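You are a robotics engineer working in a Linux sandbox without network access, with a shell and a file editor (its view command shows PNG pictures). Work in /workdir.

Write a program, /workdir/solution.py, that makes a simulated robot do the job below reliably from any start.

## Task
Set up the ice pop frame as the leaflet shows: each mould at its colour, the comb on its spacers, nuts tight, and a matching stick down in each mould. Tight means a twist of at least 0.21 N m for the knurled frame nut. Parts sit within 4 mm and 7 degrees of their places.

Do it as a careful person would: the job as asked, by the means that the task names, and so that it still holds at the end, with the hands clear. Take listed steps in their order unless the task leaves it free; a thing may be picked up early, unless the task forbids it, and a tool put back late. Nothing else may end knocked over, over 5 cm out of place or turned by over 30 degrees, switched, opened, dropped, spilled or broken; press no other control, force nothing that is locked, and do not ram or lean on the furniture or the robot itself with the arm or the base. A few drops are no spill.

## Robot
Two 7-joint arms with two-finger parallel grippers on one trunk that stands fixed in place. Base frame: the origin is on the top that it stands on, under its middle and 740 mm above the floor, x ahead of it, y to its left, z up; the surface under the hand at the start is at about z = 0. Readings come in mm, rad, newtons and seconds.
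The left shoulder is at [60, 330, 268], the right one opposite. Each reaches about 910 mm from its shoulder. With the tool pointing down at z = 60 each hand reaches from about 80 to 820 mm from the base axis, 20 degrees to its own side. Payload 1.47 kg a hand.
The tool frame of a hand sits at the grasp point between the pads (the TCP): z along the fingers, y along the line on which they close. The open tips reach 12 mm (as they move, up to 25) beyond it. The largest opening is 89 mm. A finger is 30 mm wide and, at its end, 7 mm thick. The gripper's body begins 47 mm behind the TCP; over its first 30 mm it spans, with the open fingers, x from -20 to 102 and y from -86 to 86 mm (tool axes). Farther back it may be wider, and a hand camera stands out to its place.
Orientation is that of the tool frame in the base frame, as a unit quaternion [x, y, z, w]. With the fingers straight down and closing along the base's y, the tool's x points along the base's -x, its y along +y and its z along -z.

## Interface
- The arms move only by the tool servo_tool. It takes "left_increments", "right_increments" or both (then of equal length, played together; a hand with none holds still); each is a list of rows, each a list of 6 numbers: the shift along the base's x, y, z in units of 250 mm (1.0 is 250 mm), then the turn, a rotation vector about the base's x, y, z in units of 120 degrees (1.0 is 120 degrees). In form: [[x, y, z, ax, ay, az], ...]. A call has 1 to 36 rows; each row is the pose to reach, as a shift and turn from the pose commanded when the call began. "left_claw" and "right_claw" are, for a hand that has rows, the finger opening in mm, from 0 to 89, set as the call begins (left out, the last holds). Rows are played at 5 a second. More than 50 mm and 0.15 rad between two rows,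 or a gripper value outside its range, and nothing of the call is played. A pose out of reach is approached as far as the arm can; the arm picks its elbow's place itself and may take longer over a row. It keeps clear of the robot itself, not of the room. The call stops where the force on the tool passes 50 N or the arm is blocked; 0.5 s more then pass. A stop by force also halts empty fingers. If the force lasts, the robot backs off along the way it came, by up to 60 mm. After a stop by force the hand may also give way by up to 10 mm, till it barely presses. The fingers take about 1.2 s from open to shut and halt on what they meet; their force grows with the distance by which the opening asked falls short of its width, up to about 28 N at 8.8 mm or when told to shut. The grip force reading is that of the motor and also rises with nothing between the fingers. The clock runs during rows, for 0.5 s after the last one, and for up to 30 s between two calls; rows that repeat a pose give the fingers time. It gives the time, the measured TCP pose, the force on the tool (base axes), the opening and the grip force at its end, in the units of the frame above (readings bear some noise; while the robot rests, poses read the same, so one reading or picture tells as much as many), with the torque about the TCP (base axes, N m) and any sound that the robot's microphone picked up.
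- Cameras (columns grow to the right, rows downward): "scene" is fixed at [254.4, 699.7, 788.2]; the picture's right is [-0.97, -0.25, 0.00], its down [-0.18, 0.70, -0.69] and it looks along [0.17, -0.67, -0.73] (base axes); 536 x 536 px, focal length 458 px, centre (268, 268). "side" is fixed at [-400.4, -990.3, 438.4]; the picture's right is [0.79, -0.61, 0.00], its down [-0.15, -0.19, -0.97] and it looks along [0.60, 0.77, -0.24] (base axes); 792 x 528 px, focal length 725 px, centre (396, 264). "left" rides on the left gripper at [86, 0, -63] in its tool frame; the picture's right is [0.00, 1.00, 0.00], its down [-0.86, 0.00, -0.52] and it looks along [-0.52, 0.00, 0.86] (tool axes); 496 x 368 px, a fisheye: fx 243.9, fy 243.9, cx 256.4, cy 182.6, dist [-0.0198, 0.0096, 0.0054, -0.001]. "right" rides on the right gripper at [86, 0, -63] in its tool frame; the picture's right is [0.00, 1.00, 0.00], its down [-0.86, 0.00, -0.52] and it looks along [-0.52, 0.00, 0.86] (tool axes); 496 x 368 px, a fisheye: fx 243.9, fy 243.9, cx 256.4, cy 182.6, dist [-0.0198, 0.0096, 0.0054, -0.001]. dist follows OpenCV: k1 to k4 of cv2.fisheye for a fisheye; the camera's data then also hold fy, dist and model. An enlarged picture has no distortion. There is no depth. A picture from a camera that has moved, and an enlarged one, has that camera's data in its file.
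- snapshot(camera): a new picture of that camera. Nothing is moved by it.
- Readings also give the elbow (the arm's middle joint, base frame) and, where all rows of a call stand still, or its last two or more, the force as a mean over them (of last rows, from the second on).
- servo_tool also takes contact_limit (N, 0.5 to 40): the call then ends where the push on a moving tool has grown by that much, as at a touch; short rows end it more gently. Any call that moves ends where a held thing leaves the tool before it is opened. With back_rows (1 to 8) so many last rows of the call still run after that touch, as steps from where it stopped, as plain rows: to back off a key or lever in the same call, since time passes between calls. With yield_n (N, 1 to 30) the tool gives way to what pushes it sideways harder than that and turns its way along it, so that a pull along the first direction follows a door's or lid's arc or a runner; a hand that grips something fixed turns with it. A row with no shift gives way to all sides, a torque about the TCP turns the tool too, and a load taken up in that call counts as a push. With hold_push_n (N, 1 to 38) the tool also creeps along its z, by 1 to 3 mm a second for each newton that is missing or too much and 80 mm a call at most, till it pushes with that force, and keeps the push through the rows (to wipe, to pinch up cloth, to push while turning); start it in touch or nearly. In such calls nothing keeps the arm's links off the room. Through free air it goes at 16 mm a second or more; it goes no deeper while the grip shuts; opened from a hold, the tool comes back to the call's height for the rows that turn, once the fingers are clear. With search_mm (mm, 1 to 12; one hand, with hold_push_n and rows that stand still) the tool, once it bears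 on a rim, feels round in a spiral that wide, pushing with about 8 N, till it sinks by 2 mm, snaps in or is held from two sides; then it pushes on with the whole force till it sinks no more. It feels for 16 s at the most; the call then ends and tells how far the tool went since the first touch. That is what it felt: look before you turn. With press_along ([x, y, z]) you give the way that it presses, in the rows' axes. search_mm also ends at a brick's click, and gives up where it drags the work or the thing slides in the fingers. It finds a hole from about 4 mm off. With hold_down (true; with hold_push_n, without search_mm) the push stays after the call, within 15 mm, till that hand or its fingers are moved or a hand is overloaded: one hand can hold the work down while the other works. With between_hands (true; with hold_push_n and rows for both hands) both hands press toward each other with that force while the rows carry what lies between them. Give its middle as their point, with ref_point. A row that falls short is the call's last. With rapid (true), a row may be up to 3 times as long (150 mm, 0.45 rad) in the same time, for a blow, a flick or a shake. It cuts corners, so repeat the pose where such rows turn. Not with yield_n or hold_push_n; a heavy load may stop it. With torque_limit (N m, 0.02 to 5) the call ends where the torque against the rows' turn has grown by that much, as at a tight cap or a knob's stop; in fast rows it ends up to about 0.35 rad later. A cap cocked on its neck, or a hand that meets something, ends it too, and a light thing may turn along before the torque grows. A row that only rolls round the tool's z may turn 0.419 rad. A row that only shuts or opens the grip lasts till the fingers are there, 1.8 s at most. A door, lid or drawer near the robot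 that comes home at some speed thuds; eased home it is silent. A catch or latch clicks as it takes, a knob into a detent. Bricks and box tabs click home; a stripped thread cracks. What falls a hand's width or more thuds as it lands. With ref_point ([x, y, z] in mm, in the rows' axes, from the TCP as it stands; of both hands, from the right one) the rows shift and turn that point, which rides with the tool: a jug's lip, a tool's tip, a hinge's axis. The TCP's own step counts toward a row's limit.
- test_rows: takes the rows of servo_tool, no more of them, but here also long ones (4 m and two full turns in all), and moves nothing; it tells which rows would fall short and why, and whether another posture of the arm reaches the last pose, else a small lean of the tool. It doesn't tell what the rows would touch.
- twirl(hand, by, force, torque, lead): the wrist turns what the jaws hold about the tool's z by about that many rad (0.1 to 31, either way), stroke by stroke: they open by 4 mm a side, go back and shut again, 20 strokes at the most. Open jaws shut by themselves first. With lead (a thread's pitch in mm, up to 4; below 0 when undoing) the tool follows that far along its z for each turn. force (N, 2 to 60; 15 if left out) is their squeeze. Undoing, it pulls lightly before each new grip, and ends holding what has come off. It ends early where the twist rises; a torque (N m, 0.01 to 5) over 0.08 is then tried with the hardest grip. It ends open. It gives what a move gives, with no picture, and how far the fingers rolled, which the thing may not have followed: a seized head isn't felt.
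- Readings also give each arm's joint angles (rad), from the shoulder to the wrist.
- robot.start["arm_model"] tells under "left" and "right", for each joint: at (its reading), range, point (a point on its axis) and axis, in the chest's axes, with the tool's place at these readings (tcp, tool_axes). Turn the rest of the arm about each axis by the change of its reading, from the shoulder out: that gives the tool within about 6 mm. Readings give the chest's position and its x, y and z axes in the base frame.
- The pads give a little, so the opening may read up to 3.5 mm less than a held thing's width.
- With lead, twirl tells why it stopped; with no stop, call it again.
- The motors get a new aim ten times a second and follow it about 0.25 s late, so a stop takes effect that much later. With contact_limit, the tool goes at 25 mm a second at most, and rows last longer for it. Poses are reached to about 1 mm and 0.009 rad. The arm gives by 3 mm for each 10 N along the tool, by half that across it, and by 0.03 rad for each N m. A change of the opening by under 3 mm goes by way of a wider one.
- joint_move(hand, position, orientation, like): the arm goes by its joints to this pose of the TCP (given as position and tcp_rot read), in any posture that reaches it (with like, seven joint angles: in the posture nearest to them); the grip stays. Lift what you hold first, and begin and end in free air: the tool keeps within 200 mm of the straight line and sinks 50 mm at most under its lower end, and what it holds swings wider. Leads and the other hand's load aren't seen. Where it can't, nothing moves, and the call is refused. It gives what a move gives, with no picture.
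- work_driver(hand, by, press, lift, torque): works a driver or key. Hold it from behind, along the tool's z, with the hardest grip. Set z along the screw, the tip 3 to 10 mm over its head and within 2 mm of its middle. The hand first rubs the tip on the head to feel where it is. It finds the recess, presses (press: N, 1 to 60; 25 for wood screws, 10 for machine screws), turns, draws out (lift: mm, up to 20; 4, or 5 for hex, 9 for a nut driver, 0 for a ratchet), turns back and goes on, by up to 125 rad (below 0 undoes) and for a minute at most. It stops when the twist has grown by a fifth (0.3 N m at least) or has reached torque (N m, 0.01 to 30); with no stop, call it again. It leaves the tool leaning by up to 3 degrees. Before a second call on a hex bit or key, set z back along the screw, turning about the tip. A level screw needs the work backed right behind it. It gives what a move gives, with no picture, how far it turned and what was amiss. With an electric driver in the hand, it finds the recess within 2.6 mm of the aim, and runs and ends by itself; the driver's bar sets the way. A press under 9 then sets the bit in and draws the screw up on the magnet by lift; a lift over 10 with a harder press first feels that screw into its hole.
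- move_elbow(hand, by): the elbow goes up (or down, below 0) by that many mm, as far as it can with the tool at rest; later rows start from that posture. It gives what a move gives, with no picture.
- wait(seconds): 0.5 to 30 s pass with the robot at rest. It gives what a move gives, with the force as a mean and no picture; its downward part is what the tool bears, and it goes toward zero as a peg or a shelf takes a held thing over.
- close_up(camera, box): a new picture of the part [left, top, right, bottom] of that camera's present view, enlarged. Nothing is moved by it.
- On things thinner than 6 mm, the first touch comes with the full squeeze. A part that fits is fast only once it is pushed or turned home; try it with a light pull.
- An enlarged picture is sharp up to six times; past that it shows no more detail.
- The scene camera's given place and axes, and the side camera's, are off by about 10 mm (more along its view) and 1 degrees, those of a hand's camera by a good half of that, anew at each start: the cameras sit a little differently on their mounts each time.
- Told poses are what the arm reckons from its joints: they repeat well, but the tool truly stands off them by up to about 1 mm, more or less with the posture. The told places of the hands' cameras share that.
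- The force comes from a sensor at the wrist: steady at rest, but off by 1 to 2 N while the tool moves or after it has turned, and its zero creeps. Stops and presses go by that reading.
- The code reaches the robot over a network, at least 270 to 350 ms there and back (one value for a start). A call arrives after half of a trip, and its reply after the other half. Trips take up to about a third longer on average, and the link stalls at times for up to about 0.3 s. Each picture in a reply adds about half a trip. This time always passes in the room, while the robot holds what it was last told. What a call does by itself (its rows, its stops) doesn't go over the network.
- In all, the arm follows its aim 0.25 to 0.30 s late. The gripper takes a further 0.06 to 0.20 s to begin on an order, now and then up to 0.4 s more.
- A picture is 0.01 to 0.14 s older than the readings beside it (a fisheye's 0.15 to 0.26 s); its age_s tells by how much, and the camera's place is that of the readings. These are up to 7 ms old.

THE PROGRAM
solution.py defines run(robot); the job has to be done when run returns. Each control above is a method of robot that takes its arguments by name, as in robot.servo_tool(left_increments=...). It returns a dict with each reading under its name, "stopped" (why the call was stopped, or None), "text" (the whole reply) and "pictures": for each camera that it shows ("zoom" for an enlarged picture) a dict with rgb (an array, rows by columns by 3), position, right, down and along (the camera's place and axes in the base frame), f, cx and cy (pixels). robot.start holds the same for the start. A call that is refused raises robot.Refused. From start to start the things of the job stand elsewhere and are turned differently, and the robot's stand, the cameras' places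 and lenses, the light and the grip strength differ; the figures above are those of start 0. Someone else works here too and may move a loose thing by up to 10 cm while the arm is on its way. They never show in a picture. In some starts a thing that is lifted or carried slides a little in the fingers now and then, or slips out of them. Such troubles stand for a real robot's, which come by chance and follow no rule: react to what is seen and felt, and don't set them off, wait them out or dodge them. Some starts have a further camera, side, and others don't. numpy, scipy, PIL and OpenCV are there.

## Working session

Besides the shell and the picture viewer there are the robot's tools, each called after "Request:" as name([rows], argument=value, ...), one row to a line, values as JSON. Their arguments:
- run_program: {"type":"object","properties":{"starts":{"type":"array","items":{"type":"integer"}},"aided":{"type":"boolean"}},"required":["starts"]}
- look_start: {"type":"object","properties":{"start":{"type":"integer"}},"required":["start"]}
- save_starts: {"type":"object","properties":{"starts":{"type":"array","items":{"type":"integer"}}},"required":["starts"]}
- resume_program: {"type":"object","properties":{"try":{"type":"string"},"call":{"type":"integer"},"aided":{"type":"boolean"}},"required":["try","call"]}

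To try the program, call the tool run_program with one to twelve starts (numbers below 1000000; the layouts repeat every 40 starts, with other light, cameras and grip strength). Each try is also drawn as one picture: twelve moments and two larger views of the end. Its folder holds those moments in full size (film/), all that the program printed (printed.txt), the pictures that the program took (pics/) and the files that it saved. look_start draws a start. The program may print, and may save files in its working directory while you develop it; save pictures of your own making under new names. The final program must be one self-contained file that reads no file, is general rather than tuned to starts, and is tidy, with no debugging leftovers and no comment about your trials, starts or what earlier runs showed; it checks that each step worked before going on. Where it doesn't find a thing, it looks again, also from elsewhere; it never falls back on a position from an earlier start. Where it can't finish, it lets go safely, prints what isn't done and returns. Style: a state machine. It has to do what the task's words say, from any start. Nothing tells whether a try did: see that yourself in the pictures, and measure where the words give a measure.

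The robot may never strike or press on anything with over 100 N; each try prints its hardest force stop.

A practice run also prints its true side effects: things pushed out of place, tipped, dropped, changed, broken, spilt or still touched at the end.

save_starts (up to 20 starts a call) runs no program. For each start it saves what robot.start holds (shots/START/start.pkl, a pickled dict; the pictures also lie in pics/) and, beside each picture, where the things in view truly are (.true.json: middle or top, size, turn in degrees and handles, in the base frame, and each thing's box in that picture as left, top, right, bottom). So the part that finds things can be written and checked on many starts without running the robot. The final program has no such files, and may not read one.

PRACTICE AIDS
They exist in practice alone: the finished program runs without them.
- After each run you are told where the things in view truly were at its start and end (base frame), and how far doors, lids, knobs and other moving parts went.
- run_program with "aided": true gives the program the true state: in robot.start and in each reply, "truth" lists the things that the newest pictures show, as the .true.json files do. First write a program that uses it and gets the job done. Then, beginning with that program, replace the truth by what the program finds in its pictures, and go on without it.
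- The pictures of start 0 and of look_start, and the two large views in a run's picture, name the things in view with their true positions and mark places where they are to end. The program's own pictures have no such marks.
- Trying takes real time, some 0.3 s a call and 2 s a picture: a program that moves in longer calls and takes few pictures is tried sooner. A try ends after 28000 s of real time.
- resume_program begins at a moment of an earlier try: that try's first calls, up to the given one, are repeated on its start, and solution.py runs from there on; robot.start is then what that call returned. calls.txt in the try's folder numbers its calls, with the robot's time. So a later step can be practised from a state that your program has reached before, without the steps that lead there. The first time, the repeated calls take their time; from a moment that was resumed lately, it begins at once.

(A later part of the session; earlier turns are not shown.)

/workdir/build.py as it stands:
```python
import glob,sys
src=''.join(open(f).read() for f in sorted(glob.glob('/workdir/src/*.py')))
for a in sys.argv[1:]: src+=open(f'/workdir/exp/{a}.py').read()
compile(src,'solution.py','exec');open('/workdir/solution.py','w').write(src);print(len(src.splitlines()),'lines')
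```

```bash
cd /workdir && python3 build.py logtail trace && ls src exp runs | head -100 && wc -l src/*.py
```

```text
2483 lines
exp:
base.py
col.py
dp.py
drop.py
handshape.py
kin.py
logtail.py
mountL0.pkl
mounts0.pkl
probe.py
res.py
survey.py
trace.py
x1.py
x2.py

runs:
003_start0
004_start0
005_start0
006_start0
007_start0
008_start0
008_start21
008_start39
009_start0
010_start12
010_start33
010_start6
011_start0
012_start15
012_start16
012_start25
012_start3
012_start32
012_start33
013_start0
013_start1
014_start0
015_start0
015_start11
015_start33
016_start11
016_start4
017_start4
018_start4
019_start4
020_start4
021_start0
021_start15
021_start3
021_start33
022_start42
022_start43
022_start45
022_start46
022_start47
022_start50
022_start52
022_start54
022_start56
022_start61
022_start67
022_start72
023_start0
024_start107
024_start112
024_start49
024_start55
024_start59
024_start62
024_start65
024_start76
024_start77
024_start79
024_start83
024_start86
025_start41
025_start44
025_start48
025_start51
025_start53
025_start57
025_start58
025_start60
025_start63
025_start64
025_start66
025_start68
026_start48
027_start60
028_start60
029_start60
030_start60
031_start100
031_start105
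031_start106
031_start147
031_start69
   177 src/a_geometry.py
   160 src/b_models.py
   317 src/c_vision.py
   250 src/d_search.py
    70 src/e_arm.py
   378 src/f_motion.py
    73 src/g_cell.py
   246 src/h_lookout.py
   362 src/i_grasp.py
   368 src/j_job.py
  2401 total
```

```bash
cd /workdir && cat src/j_job.py
```

```text
# ---------------------------------------------------------------- the job

SEATINGS = {MOULDS: (10.0, PLATE_TOP), SPACERS: (PLATE_TOP, STUD_TOP), COMBS: (102.0, STUD_TOP),
            NUTS: (121.5, STUD_TOP), STICKS: (38.0, 114.0)}
LOOSE = {MOULDS: 8, SPACERS: 5, COMBS: 4, NUTS: 3.5, STICKS: 3}
THREAD_PITCH, THREAD_RUN = 1.25, 7.5
TWIST = 0.36
PATIENCE = 25
AWKWARD = 70


class Seat:
    """A place in the frame for one part. The part's foot enters it at the mouth and ends at the height."""

    def __init__(self, cell, kind, colour, x):
        self.cell, self.kind, self.colour, self.x = cell, kind, colour, x
        self.height, mouth = SEATINGS[kind]
        self.depth = mouth - self.height
        self.run_down, self.tight = 0.0, False

    def __str__(self):
        return f"{self.colour} {self.kind.name} at {self.x:+.0f} mm"

    @property
    def part(self):
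        return next((part for part in self.cell.riders if part.seat is self), None)

    @property
    def done(self):
        return self.part is not None and (self.tight or self.kind is not NUTS)

    @property
    def pose(self):
        base = self.cell.frame.pose
        for part in self.cell.riders:
            if part.kind is COMBS and self.kind is STICKS:
                base = part.pose @ shift(-Z * part.seat.height)
        return base @ shift([self.x, 0, self.height])

    def poses(self, step=15):
        step = step if self.kind.is_round else 360 if self.kind is COMBS else 180
        return [self.pose @ turn(Z * yaw * DEG) for yaw in range(0, 360, step)]

    def goals(self):
        """Poses to let a part go at, each with a cost. A stick may slide the last bit, if the hand needs the room."""
        slides = (0, SLIDE, 2 * SLIDE) if self.kind is STICKS else (0,)
        return [(slide, shift(Z * slide) @ pose) for slide in slides for pose in self.poses()]

    def nearest(self, pose):
        return max(self.poses(1), key=lambda seated: seated[:3, 0] @ pose[:3, 0])

    def holds(self, part):
        """Whether this part sits here. A nut does so anywhere on its thread."""
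        if (part.kind, part.colour) != (self.kind, self.colour):
            return False
        off = part.bulk - apply(self.pose, part.kind.middle)
        if self.kind is NUTS:
            off[2] -= np.clip(off[2], -THREAD_RUN, 2)
        askew = turn_between(part.pose, self.nearest(part.pose)) * [1, 1, 0.5]
        return norm(off) < 3.5 and norm(askew) < 6 * DEG

    def take(self, part):
        part.pose = shift(-Z * self.run_down) @ self.nearest(part.pose)
        part.seat, part.at_rest = self, True


class Slit(Seat):
    """The place in the holder where a stick stands, and to which it goes back."""

    pose = None

    def __init__(self, stick):
        super().__init__(None, STICKS, stick.colour, 0)
        self.pose, self.depth = stick.pose, BLADE_TOP

    def take(self, part):
        part.pose, part.at_rest = self.pose, True


def seats_for(cell, labels):
    """All seats, in the leaflet's order."""
    seats = []
    for kind, colour, count in PARTS:
        places = [x for x, label in zip(SLOTS, labels) if label == colour] or (STUDS if count == 2 else [0.0])
        seats += [Seat(cell, kind, colour, x) for x in places]
    return seats


def next_transfer(cell, parts, seats, shunned):
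    """The best move toward filling these seats: straight in, by way of the table, or first of a part in the way."""
    on_frame = [part for part in parts if Space([cell.frame]).gap(part.balls(), floor=False) < 25 < part.bulk[2] - 50]
    pairs = min((list(zip(parts, order)) for order in itertools.permutations(seats)),
                key=lambda pairs: sum(norm(part.middle - seat.pose[:3, 3]) ** 2 - 1e7 * (part.seat is seat)
                                      for part, seat in pairs))
    pairs = [(part, seat) for part, seat in pairs if part in on_frame] or pairs
    planners = [(GripPlanner(cell, part, shunned), seat) for part, seat in pairs]
    direct = cheapest(planner.plan_into(seat) for planner, seat in planners)
    if direct and direct.cost < AWKWARD:
        return direct
    planners = [(planner, seat) for planner, seat in planners if not planner.part.seat]
    aside = cheapest(planner.plan_aside(seat) for planner, seat in planners
                     if not (direct and planner.part.set_aside))
    if plan := cheapest([direct, aside]) or cheapest(planner.plan_room() for planner, _ in planners):
        return plan
    for part, _ in pairs:
        cell.things.remove(part)
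    raise Trouble(f"the {parts[0]} can't be gripped as it seems to lie")


class Job:
    """The state machine. Each state is a method that does one step, checks it, and returns the next state."""

    def __init__(self, robot):
        self.cell = Cell(robot)
        self.lookout = Lookout(self.cell)
        self.shunned = []
        self.transfer = None
        self.most_done = self.tries = 0

    def run(self):
        state = self.survey
        while state:
            try:
                state = state()
            except Trouble as trouble:
                print(f"Trouble in '{state.__name__}': {trouble}")
                self.tries += 1
                state = self.recover if self.tries < PATIENCE else self.give_up

    def survey(self):
        self.cell.seats = seats_for(self.cell, self.lookout.survey())
        return self.choose

    def choose(self):
        """Plans the next transfer for the first step of the leaflet that isn't done."""
        cell = self.cell
        self.transfer = None
        for seat, part in itertools.product(cell.seats, cell.parts()):
            if not seat.part and not part.seat and seat.holds(part):
                seat.take(part)
        seats = [seat for seat in cell.seats if not seat.done]
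        done = len(cell.seats) - len(seats)
        self.tries, self.most_done = (0, done) if done > self.most_done else (self.tries + 1, self.most_done)
        if self.tries >= PATIENCE:
            return self.give_up
        if not seats:
            return self.inspect
        kind, colour = seats[0].kind, seats[0].colour
        seats = [seat for seat in seats if seat.kind is kind and seat.colour == colour]
        parts = [part for part in cell.parts(kind, colour) if not part.seat or part.seat in seats]
        if not parts:
            raise Trouble(f"no {colour} {kind.name} is in sight")
        for part in parts:
            if not part.at_rest and not part.studied:
                self.lookout.study(part)
                return self.choose
        self.transfer = next_transfer(cell, parts, seats, self.shunned)
        return self.approach

    def approach(self):
        """Takes the open hand over the part, and looks whether it is still there."""
        plan, cell = self.transfer, self.cell
        arm, part, grip, pick = plan.arm, plan.part, plan.grip, plan.pick
        try:
            arm.travel(grip.backed_off(pick), grip.opening, between(grip.backed_off(pick), pick))
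        except NoWay:
            self.shunned.append((arm, pick))
            return self.choose
        view = arm.picture_of(part)
        if part.refit([view], cell.things, span=10) < SEEN or self.lookout.doubts([view], part):
            raise Trouble(f"the {part} isn't where it was")
        self.lookout.check_around(view, part.bulk)
        moved = norm((plan.pick - pick)[:3, 3]) > 5 or norm(turn_between(pick, plan.pick)) > 0.12
        if moved or GripPlanner(cell, part, []).tightness(arm, grip, plan.pick) == np.inf:
            return self.choose
        return self.grip

    def grip(self):
        plan = self.transfer
        arm, part, grip = plan.arm, plan.part, plan.grip
        last = [plan.pick @ shift(-Z * back) for back in (7, 3, 0)]
        first = plan.pick @ shift(Z * (8 - grip.standoff))
        arm.play([first] + between(first, last[0]) + last[1:], contact_limit=5)
        if norm((arm.pose - plan.pick)[:3, 3]) > 3:
            raise Trouble(f"the fingers met something on the way to the {part}")
        if isinstance(grip, Hook):
            return self.drag
        if part.seat:
            return self.tighten
        arm.grip_to(0)
        if not -4 < arm.opening - grip.width < 3:
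            raise Trouble(f"the {part} isn't between the fingers")
        arm.load, arm.load_in_tool = part, inverse(grip.in_part)
        return self.lift

    def lift(self):
        plan, arm = self.transfer, self.transfer.arm
        if not arm.lift_clear():
            arm.load = None
            raise Trouble(f"the {plan.part} is caught")
        return self.rake if plan.errand else self.redirect if plan.failures else self.carry

    def rake(self):
        """Sweeps a part out of its corner with the held stick. Where it has got to is found out later."""
        plan, arm = self.transfer, self.transfer.arm
        errand, plan.errand = plan.errand, None
        part, rake, start = errand.part, errand.grip, errand.pick
        way = (errand.goal - part.pose)[:3, 3]
        end = shift(way + rake.SLACK * unit(way)) @ start
        self.shunned.append((arm, start))
        arm.travel(rake.backed_off(start), onward=between(rake.backed_off(start), start) + between(start, end))
        part.at_rest = part.studied = False
        if not arm.play(between(arm.aim, start, 6), contact_limit=4):
            arm.play(between(arm.aim, end, 6) + [shift(way) @ start], contact_limit=4)
        arm.move(between(arm.aim, rake.backed_off(arm.aim), 20))
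        return self.carry

    def redirect(self):
        """After a failure with the part still in hand, finds the frame anew and tries again, or sets the part aside."""
        plan, arm, cell = self.transfer, self.transfer.arm, self.cell
        goal, views = None, []
        if plan.seat and plan.failures < 3:
            self.lookout.look(apply(cell.frame.pose, [[x, 0, PLATE_TOP] for x in SLOTS]), 330, views, [arm], (0, 20))
            self.lookout.follow_frame(views)
            planner = GripPlanner(cell, plan.part, self.shunned)
            goal = planner.best_goal(arm, plan.grip, arm.pose, plan.seat.goals(), plan.seat.depth + HOVER)[1]
        if goal is None:
            plan.seat, goal = None, GripPlanner(cell, plan.part, self.shunned).place_aside(arm, plan.grip)
        plan.goal = goal
        return self.carry

    def carry(self):
        plan, arm = self.transfer, self.transfer.arm
        above = shift(Z * (plan.depth + HOVER if plan.seat else 30)) @ plan.place
        arm.travel(above, onward=between(above, plan.place))
        return self.aim

    def drag(self):
        plan, arm = self.transfer, self.transfer.arm
        if arm.play(between(arm.aim, shift((plan.goal - plan.part.pose)[:3, 3]) @ arm.aim, 5.5), contact_limit=12):
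            raise Trouble(f"the {plan.part} caught on something")
        arm.aim = arm.pose
        return self.release

    def aim(self):
        """Finds, from one place, how the part sits in the fingers and where its seat is."""
        plan, arm = self.transfer, self.transfer.arm
        wide = arm.picture_of(plan.part)
        close = arm.picture(plan.part.middle, min(2.6 * plan.part.shape.radius + 25, 130))
        seen = self.lookout.fit_load(arm, [close, wide], roll=0.3 + abs(plan.grip.roll) / 3)
        if plan.seat:
            if not seen:
                raise Trouble(f"the {plan.part} isn't seen in the fingers")
            if not self.lookout.fit_frame([wide]):
                raise Trouble("the frame isn't where it was")
            plan.goal = shift(Z * plan.early) @ plan.seat.nearest(plan.goal)
        return self.lower

    def lower(self):
        """Lowers the part onto its goal, slowly where it enters the seat and where it comes to rest."""
        plan, arm, depth = self.transfer, self.transfer.arm, self.transfer.depth
        heights = np.r_[np.arange(depth + 4, depth - 6, -2.0), np.arange(depth - 9, 3, -5.0), 1.5]
        heights = [height for height in heights if 1 < height < plan.short + 1] + [-0.5]
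        poses = [shift(Z * height) @ plan.place for height in heights]
        arm.play(between(arm.aim, poses[0]) + poses[1:], contact_limit=7)
        return self.feel if plan.seat and plan.short > LOOSE[plan.part.kind] else self.release

    def feel(self):
        """Where the part has stopped short of its seat, presses it lightly, and then feels round for the way in."""
        plan, arm, short = self.transfer, self.transfer.arm, self.transfer.short
        for search in ({}, {"search_mm": 4}, {"search_mm": 7}):
            arm.play([arm.aim] * 7, hold_push_n=8, press_along=[0, 0, -1], **search)
            arm.aim = arm.pose
            if plan.short < max(short - 3, LOOSE[plan.part.kind]):
                plan.goal = shift(-Z * plan.short) @ plan.part.pose
                return self.lower
        raise Trouble(f"the {plan.part} doesn't go into its seat")

    def tighten(self):
        """Runs a nut down by some turns. It is tight if it takes the full twist at the end of its thread."""
        plan, arm, seat = self.transfer, self.transfer.arm, self.transfer.seat
        reply = self.cell.call("twirl", hand=arm.hand, by=11 * STROKE, lead=THREAD_PITCH, torque=TWIST)
        seat.run_down = min(THREAD_RUN, seat.run_down + THREAD_PITCH * reply["fingers rolled"] / (2 * np.pi))
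        seat.tight = "rose to the torque" in (reply["stopped"] or "")
        if seat.tight and seat.run_down < THREAD_RUN - 3:
            print(f"The {seat} binds, and is turned back.")
            turns = seat.run_down / THREAD_PITCH + 1
            seat.run_down, seat.tight = 0.0, False
            self.cell.call("twirl", hand=arm.hand, by=-2 * np.pi * turns, lead=-THREAD_PITCH, torque=2 * TWIST)
        arm.aim = arm.pose
        plan.goal = shift(-Z * seat.run_down) @ seat.nearest(plan.goal)
        return self.release

    def release(self):
        plan, arm = self.transfer, self.transfer.arm
        arm.load = None
        arm.grip_to(plan.grip.opening)
        if stopped := arm.play(between(arm.aim, plan.grip.backed_off(arm.aim), 20)):
            raise Trouble(stopped)
        return self.check

    def check(self):
        """Looks whether the part stays where it was put."""
        plan, part, things = self.transfer, self.transfer.part, self.cell.things
        part.pose = shift(-Z * plan.early) @ plan.goal
        part.at_rest = part.set_aside = plan.seat is None
        if plan.early:
            self.lookout.study(part)
            return self.choose
        view = plan.arm.picture_of(part)
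        if plan.seat:
            self.lookout.fit_frame([view])
        if part.refit([view], things, span=4) < SEEN or (plan.seat and not plan.seat.holds(part)):
            raise Trouble(f"the {part} isn't where it was put")
        if plan.seat:
            plan.seat.take(part)
            fit([view], [part.freedom()], things, (3, 2))
        return self.choose

    def recover(self):
        """Sets down what is still held, or else frees the hand and looks anew where the trouble was."""
        plan, cell = self.transfer, self.cell
        if not cell.seats:
            return self.survey
        if not plan:
            self.lookout.rescan(cell.frame.middle)
            return self.choose
        arm, part = plan.arm, plan.part
        self.shunned.append((arm, plan.place if arm.load else plan.pick))
        cell.call("wait", seconds=1.5)
        if arm.load and arm.is_gripping and not part.seat:
            plan.failures += 1
            return self.lift
        arm.load = part.seat = self.transfer = None
        cell.things.remove(part)
        arm.back_out()
        self.lookout.rescan(part.bulk)
        return self.choose

    def inspect(self):
        """Looks over the finished frame from both sides, which also leaves the hands clear of it."""
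        cell, views = self.cell, []
        for _ in range(3):
            self.lookout.look(apply(cell.frame.pose, [[x, 0, 110] for x in SLOTS]), 290, views, pitches=(0, -20))
        self.lookout.follow_frame(views)
        amiss = [part for part in cell.riders if self.lookout.doubts(views, part)]
        for part in amiss:
            cell.things.remove(part)
        if amiss:
            raise Trouble(f"the {amiss[0]} isn't in its seat")
        print("The frame is set up.")

    def give_up(self):
        """Lowers what is held until it rests on something, lets go, and tells what is left to do."""
        for arm in self.cell.arms:
            with contextlib.suppress(Trouble):
                if arm.load:
                    arm.play(between(arm.aim, shift(-Z * arm.load.heights.min()) @ arm.aim), contact_limit=4)
            arm.load = None
            with contextlib.suppress(Trouble):
                arm.back_out()
        print("Not done:", ", ".join(str(seat) for seat in self.cell.seats if not seat.done) or "the whole job")


def run(robot):
    Job(robot).run()
```

```bash
cd /workdir && cat src/i_grasp.py
```

```text
# ---------------------------------------------------------------- planning grips

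STROKE = 120 * DEG
HOVER, SLIDE = 18.0, 15.0


class Grip:
    """One way to hold a part: the tool's pose in the part's frame, as the fingers close and once they hold it.

    The hand may pitch about the line between its pads, stand aside of that line, or come in with a slight roll.
    """

    def __init__(self, kind, place, width, pitch, depth, play, aside, roll):
        self.width, self.opening = width, min(width + 2 * play, OPEN)
        self.pitch, self.roll = pitch, roll
        self.is_coaxial = pitch == aside == roll == 0 and place[2, 2] > 0.9
        on_line = place @ pointing_down(0, pitch * DEG)
        reach = [aside, 0, depth - tip_reach(width)]
        self.in_part = self.at_pick = on_line @ shift(reach)
        if roll:
            low_tip = [0, np.sign(roll) * (self.opening / 2 + 3.7), tip_reach(width)]
            self.at_pick = self.in_part @ about(low_tip, X * roll * DEG)
        self.standoff = 28 + min(45, depth - ((kind.shape.corners - place[:3, 3]) @ on_line[:3, 2]).min())
        self.cost = (4 * kind.depths.index(depth) + 2 * (width != kind.widths[0]) + 5 * (self.opening < width + 10)
                     + 6 * (kind is COMBS and pitch != 0) + 8 * (aside != 0) + 0.7 * abs(roll))

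    def backed_off(self, pose):
        return pose @ shift(-Z * self.standoff)


class Hook(Grip):
    """The lower corners of two leaning finger tips, set in neighbouring funnels of the comb to draw it to one side."""

    def __init__(self, x, side, lean, camera_up):
        self.width = self.opening = SLOTS[1] - SLOTS[0] - 7.3
        self.pitch, self.roll, self.standoff, self.side = camera_up * lean, 0, 35, side
        self.cost = abs(x) / 8 + abs(lean - 22) / 2
        rise = max(1.5, (4.7 - 11 * np.sin(lean * DEG)) / np.cos(lean * DEG))
        self.in_part = self.at_pick = (shift([x, 2.5 * side, COMB_TOP + rise])
                                       @ pointing_down(-side * camera_up * np.pi / 2, self.pitch * DEG)
                                       @ shift([10.5 * camera_up, 0, 4.5 - tip_reach(self.opening)]))

    def cost_along(self, way):
        return 3 * abs(way[0]) if way[1] * self.side > 0.2 else np.inf


class Rake(Grip):
    """The blade of a stick in a grip, set down behind a part to sweep it one way. It may slant to the side."""

    SLACK = 4.0

    def __init__(self, part, grip, way, slant):
        self.width = self.opening = grip.width
        self.cost, self.way = 20 + abs(slant) / 10, way @ part.pose[:3, :3]
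        back = part.bulk - apply(part.pose, part.shape.points)
        behind = (back[np.abs(back @ np.cross(Z, way)) < 9] @ way).max() + self.SLACK + 1
        stick = flat(*(part.bulk - behind * way)[:2], heading(way), 9) @ turn(X * slant * DEG) @ shift(Z * -5.8)
        self.in_part = self.at_pick = inverse(part.pose) @ stick @ grip.in_part
        self.stick = inverse(grip.in_part)
        self.blade = np.pad(apply(self.stick, STICK.points[::6]), ((0, 0), (0, 1)))

    def backed_off(self, pose):
        return pose @ shift(self.stick[:3, 2] * 70)

    def cost_along(self, way):
        return 0 if way @ self.way > 0.99 else np.inf


HOOKS = [Hook(*hook) for hook in itertools.product((0, -48, 48), (-1, 1), (22, 16, 12, 32), (1, -1))]


def ways_round(part):
    return circle(2, 0, steps=24) @ turn(Z * heading(part.pose[:3, 1]))[:3, :3].T


@functools.cache
def grips_of(kind):
    places = [(flat(0, 0, yaw * DEG, kind.grip_height), width) for yaw, width in kind.widths.items()]
    length = kind.shape.high[2]
    if length < OPEN:
        places += [(shift(Z * length / 2) @ turn(X * side * np.pi / 2), length) for side in (-1, 1)]
    holds = list(itertools.product(places, range(-180, 180, 10)))
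    variants = [(7, 0, 0), (3.5, 0, 0)]
    if kind is MOULDS:
        variants += [(3.5, 0, side * roll) for side in (-1, 1) for roll in (5, 10)]
        at_foot = [(flat(0, 0, yaw * DEG, 22), width - 10) for yaw, width in kind.widths.items()]
        holds += itertools.product(at_foot, [side * pitch for side in (-1, 1) for pitch in range(80, 160, 10)])
    else:
        variants += [(3.5, side * 9, 0) for side in (-1, 1)]
    return [Grip(kind, *place, pitch, depth, *variant)
            for (place, pitch), depth, variant in itertools.product(holds, kind.depths, variants)]


class Transfer:
    """A plan to take a part by a grip and set it down at a goal, which is its seat or a place on the way.

    A borrowed stick first goes on an errand: a transfer in which it rakes another part.
    """

    def __init__(self, arm, part, grip, goal, cost):
        self.arm, self.part, self.grip, self.goal, self.cost = arm, part, grip, goal, cost
        self.seat = self.errand = None
        self.failures = 0

    @property
    def pick(self):
        return self.part.pose @ self.grip.at_pick

    @property
    def place(self):
        return self.goal @ inverse(self.arm.load_in_tool)

    @property
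    def short(self):
        return self.part.pose[2, 3] - self.goal[2, 3]

    @property
    def depth(self):
        return self.seat.depth - self.early if self.seat else 0.0

    @property
    def early(self):
        """How far above its seat the part is let go, to slide home by itself."""
        return SLIDE * max(0, round((self.goal - self.seat.pose)[2, 3] / SLIDE)) if self.seat else 0.0


def cheapest(plans):
    return min((plan for plan in plans if plan and plan.cost < np.inf), key=lambda plan: plan.cost, default=None)


def lean_cost(down):
    """A cost for a tool whose z has this downward part."""
    lean = np.arccos(np.clip(down, -1, 1))
    return np.where(lean < 75 * DEG, 5 * lean + 5 * lean ** 2, np.inf)


def lean_costs(kind, pose, goal):
    """For each grip of a kind, what it costs to take a part from this pose and what to set it down at that goal."""
    grips = grips_of(kind)
    return (lean_cost(-np.array([grip.at_pick[:3, 2] for grip in grips]) @ pose[2, :3]) + [grip.cost for grip in grips],
            lean_cost(-np.array([grip.in_part[:3, 2] for grip in grips]) @ goal[2, :3]))


class GripPlanner:
    """Weighs the ways of taking one part and setting it down. Poses at which an arm has failed are shunned."""

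    def __init__(self, cell, part, shunned, *left_out):
        self.cell, self.part, self.shunned = cell, part, shunned
        self.space, self.blade_space = cell.space(part, *left_out), cell.space(part, *cell.trunk)
        spins = range(0, 360, 60) if part.kind.is_round and tilt_of(part.pose) > 3 else [0]
        self.rests = [rest @ turn(Z * spin * DEG) for rest in part.kind.rests for spin in spins
                      if part.kind is not STICKS or tilt_of(rest)]
        self.lift = self.space.way_out(part.balls())[2] if part.kind is STICKS and tilt_of(part.pose) < 1 else 0.0
        self.known = {}

    def tightness(self, arm, grip, pose, rise=0.0):
        """A cost for how little room the arm has at this pose, on its way out, and so far above; endless for none."""
        key = arm.hand, grip.opening, rise, np.int32(np.rint(100 * pose)).tobytes()
            self.known[key] = self.weigh(arm, grip, pose, rise)

    def weigh(self, arm, grip, pose, rise):
        balls = hand_balls(grip.opening)
        stages = [(0, balls), (0, hand_balls(grip.width)), (12, balls), (25, balls)]
        if any(self.space.gap(move_balls(pose @ shift(-Z * back), hand), 5) < 1 for back, hand in stages):
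            return np.inf
        if isinstance(grip, Rake) and self.blade_space.gap(move_balls(pose, grip.blade), 5) < 1.5:
            return np.inf
        gap = np.inf
        for place in [shift(Z * 8) @ pose, grip.backed_off(pose)] + [shift(Z * rise) @ pose] * bool(rise):
            joints = arm.linkage.posture(place)
            gap = -np.inf if joints is None else min(gap, arm.gap(self.space, joints, balls))
            if gap < 1:
                return np.inf
        hand = move_balls(pose, balls)
        to_trunk = ball_gaps(hand, self.cell.trunk_balls).min()
        to_other = ball_gaps(hand, arm.other.linkage.column()[-1:]).min()
        failures = sum(20 if norm(turn_between(pose, at)) < 0.3 else 6
                       for other, at in self.shunned if arm is other and norm((pose - at)[:3, 3]) < 25)
        return np.square(max(0, 9 - gap) / 2) + max(0, 40 - to_trunk) / 3 + max(0, 110 - to_other) / 12 + failures

    def best_goal(self, arm, grip, pick, goals, rise=0.0, limit=np.inf):
        """The cheapest of these goals (each a cost and a pose) for a part that is held by this grip."""
        lean = lean_cost(-goals[0][1][2, :3] @ grip.in_part[:3, 2])
        options = [(cost + lean + 0.4 * arm.effort(goal @ grip.in_part, pick), goal)
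                   for cost, goal in goals if cost + lean < limit]
        best = limit, None
        for cost, goal in sorted(options, key=lambda option: option[0]):
            if cost >= best[0]:
                break
            cost += self.tightness(arm, grip, goal @ grip.in_part, rise)
            best = min(best, (cost, goal), key=lambda option: option[0])
        return best

    def plan(self, goals, arms=None, rise=0.0):
        """The cheapest transfer to one of these goals, or None."""
        if not goals:
            return None
        grips = grips_of(self.part.kind)
        now, later = lean_costs(self.part.kind, self.part.pose, goals[0][1])
        later += min(cost for cost, _ in goals)
        best, limit = None, np.inf
        for k, arm in itertools.product(np.argsort(now + later), arms or self.cell.arms):
            if now[k] + later[k] >= limit - 1:
                break
            pick = self.part.pose @ grips[k].at_pick
            cost = now[k] + 0.4 * arm.effort(pick)
            if cost + later[k] < limit:
                cost += self.tightness(arm, grips[k], pick, self.lift)
            if cost + later[k] < limit:
                rest, goal = self.best_goal(arm, grips[k], pick, goals, rise, limit - cost)
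                if goal is not None:
                    limit = cost + rest
                    best = Transfer(arm, self.part, grips[k], goal, limit)
        return best

    def handiest(self, point):
        """The arm that reaches a point best: the nearer one, unless it is hemmed in."""
        return min(self.cell.arms, key=lambda arm: norm(arm.linkage.shoulder - point)
                   - 3 * min(self.space.box_gaps(arm.linkage.shoulder[None], slice(None)).min(), 265))

    def free_places(self, arms, toward, rest):
        """Goals on open parts of the table that these arms reach, on the way toward a point."""
        cell, part = self.cell, self.part
        steps = [np.arange(90 - side / 2, side / 2 - 90, 20.0) for side in TABLE_SIZE]
        points = apply(cell.table.pose, [[x, y, 3] for x, y in itertools.product(*steps)])
        room = np.minimum(self.space.box_gaps(points, slice(-1)).min(0),
                          ball_gaps(np.pad(points, ((0, 0), (0, 1))), self.space.balls) - 40)
        costs = np.square(np.maximum(0, 85 - room) / 14) + (norm(points - part.middle) + norm(points - toward)) / 130
        for arm in arms:
            costs += np.square(np.maximum(0, np.abs(norm((points - arm.linkage.shoulder)[:, :2]) - 430) - 170) / 25)
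        costs[room < 38] = np.inf
        lowest = apply(rest, part.shape.corners)[:, 2].min()
        lying = shift(-apply(rest, part.shape.middle) * [1, 1, 0] - Z * lowest) @ rest
        goals = []
        while costs.min() < np.inf and len(goals) < 140:
            point = points[costs.argmin()]
            poses = [flat(*point[:2], yaw * DEG) @ lying for yaw in range(0, 360, 30)]
            goals += [(costs.min(), pose) for pose in poses
                      if self.space.gap(move_balls(pose, shape_balls(part.shape)), floor=False) > 12]
            costs[norm(points - point) < 90] = np.inf
        return goals

    def with_next_step(self, goals, seat):
        """These goals for a lying part, each with the added cost of taking it from there into its seat."""
        grips, lying, ways = grips_of(self.part.kind), goals[0][1], []
        now, later = lean_costs(self.part.kind, lying, seat.pose)
        for k, arm in itertools.product(np.argsort(now + later)[:np.sum(now + later < np.inf)], self.cell.arms):
            if len(ways) < 8 and Space([]).gap(move_balls(lying @ grips[k].at_pick, hand_balls(grips[k].width))) > 1:
                cost = now[k] + self.best_goal(arm, grips[k], arm.pose, seat.goals(), seat.depth + HOVER)[0]
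                ways += [(cost, arm, grips[k])] * int(cost < np.inf)
        least = min([cost for cost, _, _ in ways], default=0)
        return [(cost + min([45] + [more - least + self.tightness(arm, grip, goal @ grip.at_pick) for more, arm, grip in ways]),
                 goal) for cost, goal in goals]

    def plan_into(self, seat):
        plan = self.plan_twirl() if self.part.seat is seat else self.plan(seat.goals(), rise=seat.depth + HOVER)
        if plan:
            plan.seat = seat
        return plan

    def plan_twirl(self):
        """A grip along a nut's axis with room for the wrist's strokes, or None."""
        part, plans = self.part, []
        for arm, grip in itertools.product(self.cell.arms, grips_of(part.kind)):
            pose = part.pose @ grip.in_part
            joints = arm.linkage.posture(pose @ turn(Z * STROKE / 2)) if grip.is_coaxial and not grip.cost else None
            if joints is not None and abs(joints[6]) < 1.5:
                room = [self.tightness(arm, grip, pose @ turn(Z * angle)) for angle in np.linspace(0, STROKE, 5)]
                plans.append(Transfer(arm, part, grip, part.pose, max(room) + joints[6] ** 2 + 0.4 * arm.effort(pose)))
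        return cheapest(plans)

    def place_aside(self, arm, grip):
        """An open place on the table for a part that is already held; aslant, if the hand can't lay it flat."""
        for rest in self.rests + [turn(axis * 55 * DEG) for axis in (X, -X, Y, -Y)]:
            goals = self.free_places([arm], self.part.middle, rest)
            if goals and (goal := self.best_goal(arm, grip, arm.pose, goals)[1]) is not None:
                return goal
        raise NoWay(f"there is no place to set the {self.part} down")

    def plan_aside(self, seat=None):
        """A transfer to an open place on the table, on the way to a seat, in the best rest that can be reached."""
        toward = seat.pose[:3, 3] if seat else self.part.middle
        for rest in self.rests:
            plans = []
            for arm in self.cell.arms:
                goals = self.free_places({arm, self.handiest(toward)}, toward, rest)
                plans.append(self.plan(self.with_next_step(goals, seat) if goals and seat and tilt_of(rest) else goals, [arm]))
            if any(plans):
                return cheapest(plans)
        return None

    def plan_room(self):
        """A transfer that makes room to grip the part: it draws the part out, or takes a neighbour away."""
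        plans = (GripPlanner(self.cell, other, self.shunned).plan_aside() for other in self.blockers())
        drag = self.plan_drag(HOOKS, self.cell.arms) if self.part.kind is COMBS else self.plan_rake()
        return cheapest([drag, next(filter(None, plans), None)])

    def blockers(self):
        """The loose parts that have to go before this one can be taken; none if that wouldn't help."""
        cell, part = self.cell, self.part
        near = sorted((other for other in cell.parts() if other is not part and not other.seat),
                      key=lambda other: Space([other]).gap(part.balls(), 300, floor=False))
        for count in (1, 2, 4, 8):
            if plan := GripPlanner(cell, part, self.shunned, *near[:count]).plan([(0, part.pose)]):
                hand = np.vstack([move_balls(plan.pick @ shift(-Z * back), hand_balls(plan.grip.opening))
                                  for back in (0, 15, 30)])
                return [other for other in near[:count] if Space([other]).gap(hand, floor=False) < 9]
        return []

    def drag_goals(self):
        """Places near the part that it can slide to and where a hand has room to grip it, each with a cost."""
        part, goals = self.part, []
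        costs = lean_costs(part.kind, part.pose, part.pose)[0]
        grips = [(cost, grip) for cost, grip in zip(costs - costs.min(), grips_of(part.kind))
                 if cost < 14 and grip.opening < grip.width + 10]
        hands = [(cost - 5, move_balls(part.pose @ grip.at_pick, hand_balls(grip.opening)))
                 for cost, grip in grips[::1 + 2 * (len(grips) // 150)]]
        least = min(0, self.space.gap(part.balls(), floor=False) - 1)
        for way in np.pad(ways_round(part), ((0, 0), (0, 1))):
            for far in (12, 18, 24, 32, 42, 54, 70, 90, 120, 150, 180):
                gap = self.space.gap(part.balls() + far * way, floor=False)
                if gap < least:
                    break
                room = max(self.space.gap(hand + far * way, floor=False) - cost / 2 for cost, hand in hands)
                if room > 2:
                    goals.append((far / 10 + max(0, 12 - room) + max(0, 12 - gap), shift(far * way[:3]) @ part.pose))
        return sorted(goals, key=lambda goal: goal[0])

    def plan_drag(self, holds, arms):
        """A transfer that draws the part by one of these holds along the table to where it can be gripped, or None."""
        part, best, limit = self.part, None, np.inf
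        for hold, arm in itertools.product(sorted(holds, key=lambda hold: hold.cost), arms):
            for cost, goal in itertools.takewhile(lambda option: hold.cost + option[0] < limit, self.drag_goals):
                way = (goal - part.pose)[:3, 3]
                cost += hold.cost + hold.cost_along(unit(way) @ part.pose[:3, :3])
                for share, weight in ((0, 1), (1, 1), (1 / 3, 0.2), (2 / 3, 0.2)):
                    if cost < limit:
                        cost += weight * self.tightness(arm, hold, shift(share * way) @ part.pose @ hold.in_part)
                if cost < limit:
                    best, limit = Transfer(arm, part, hold, goal, cost), cost - 1
        return best

    def plan_rake(self):
        """A transfer that borrows a stick from its holder to rake the part out, or None."""
        cell, part, plans = self.cell, self.part, []
        lenders = [GripPlanner(cell, stick, self.shunned) for stick in cell.parts(STICKS)
                   if stick.at_rest and not stick.seat and tilt_of(stick.pose) < 0.1 and part.heights.max() < 60]
        for arm, grip in itertools.product(cell.arms, grips_of(STICKS)):
            loans = (Transfer(arm, lender.part, grip, lender.part.pose,
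                              lender.tightness(arm, grip, lender.part.pose @ grip.at_pick, BLADE_TOP + HOVER))
                     for lender in lenders if grip.is_coaxial and grip.cost < 3)
            if loan := cheapest(loans):
                rakes = [Rake(part, grip, way, slant) for way in ways_round(part) for slant in range(-60, 61, 15)]
                loan.seat, loan.errand = Slit(loan.part), self.plan_drag(rakes, [arm])
                loan.cost += loan.errand.cost if loan.errand else np.inf
                plans.append(loan)
        return cheapest(plans)
```

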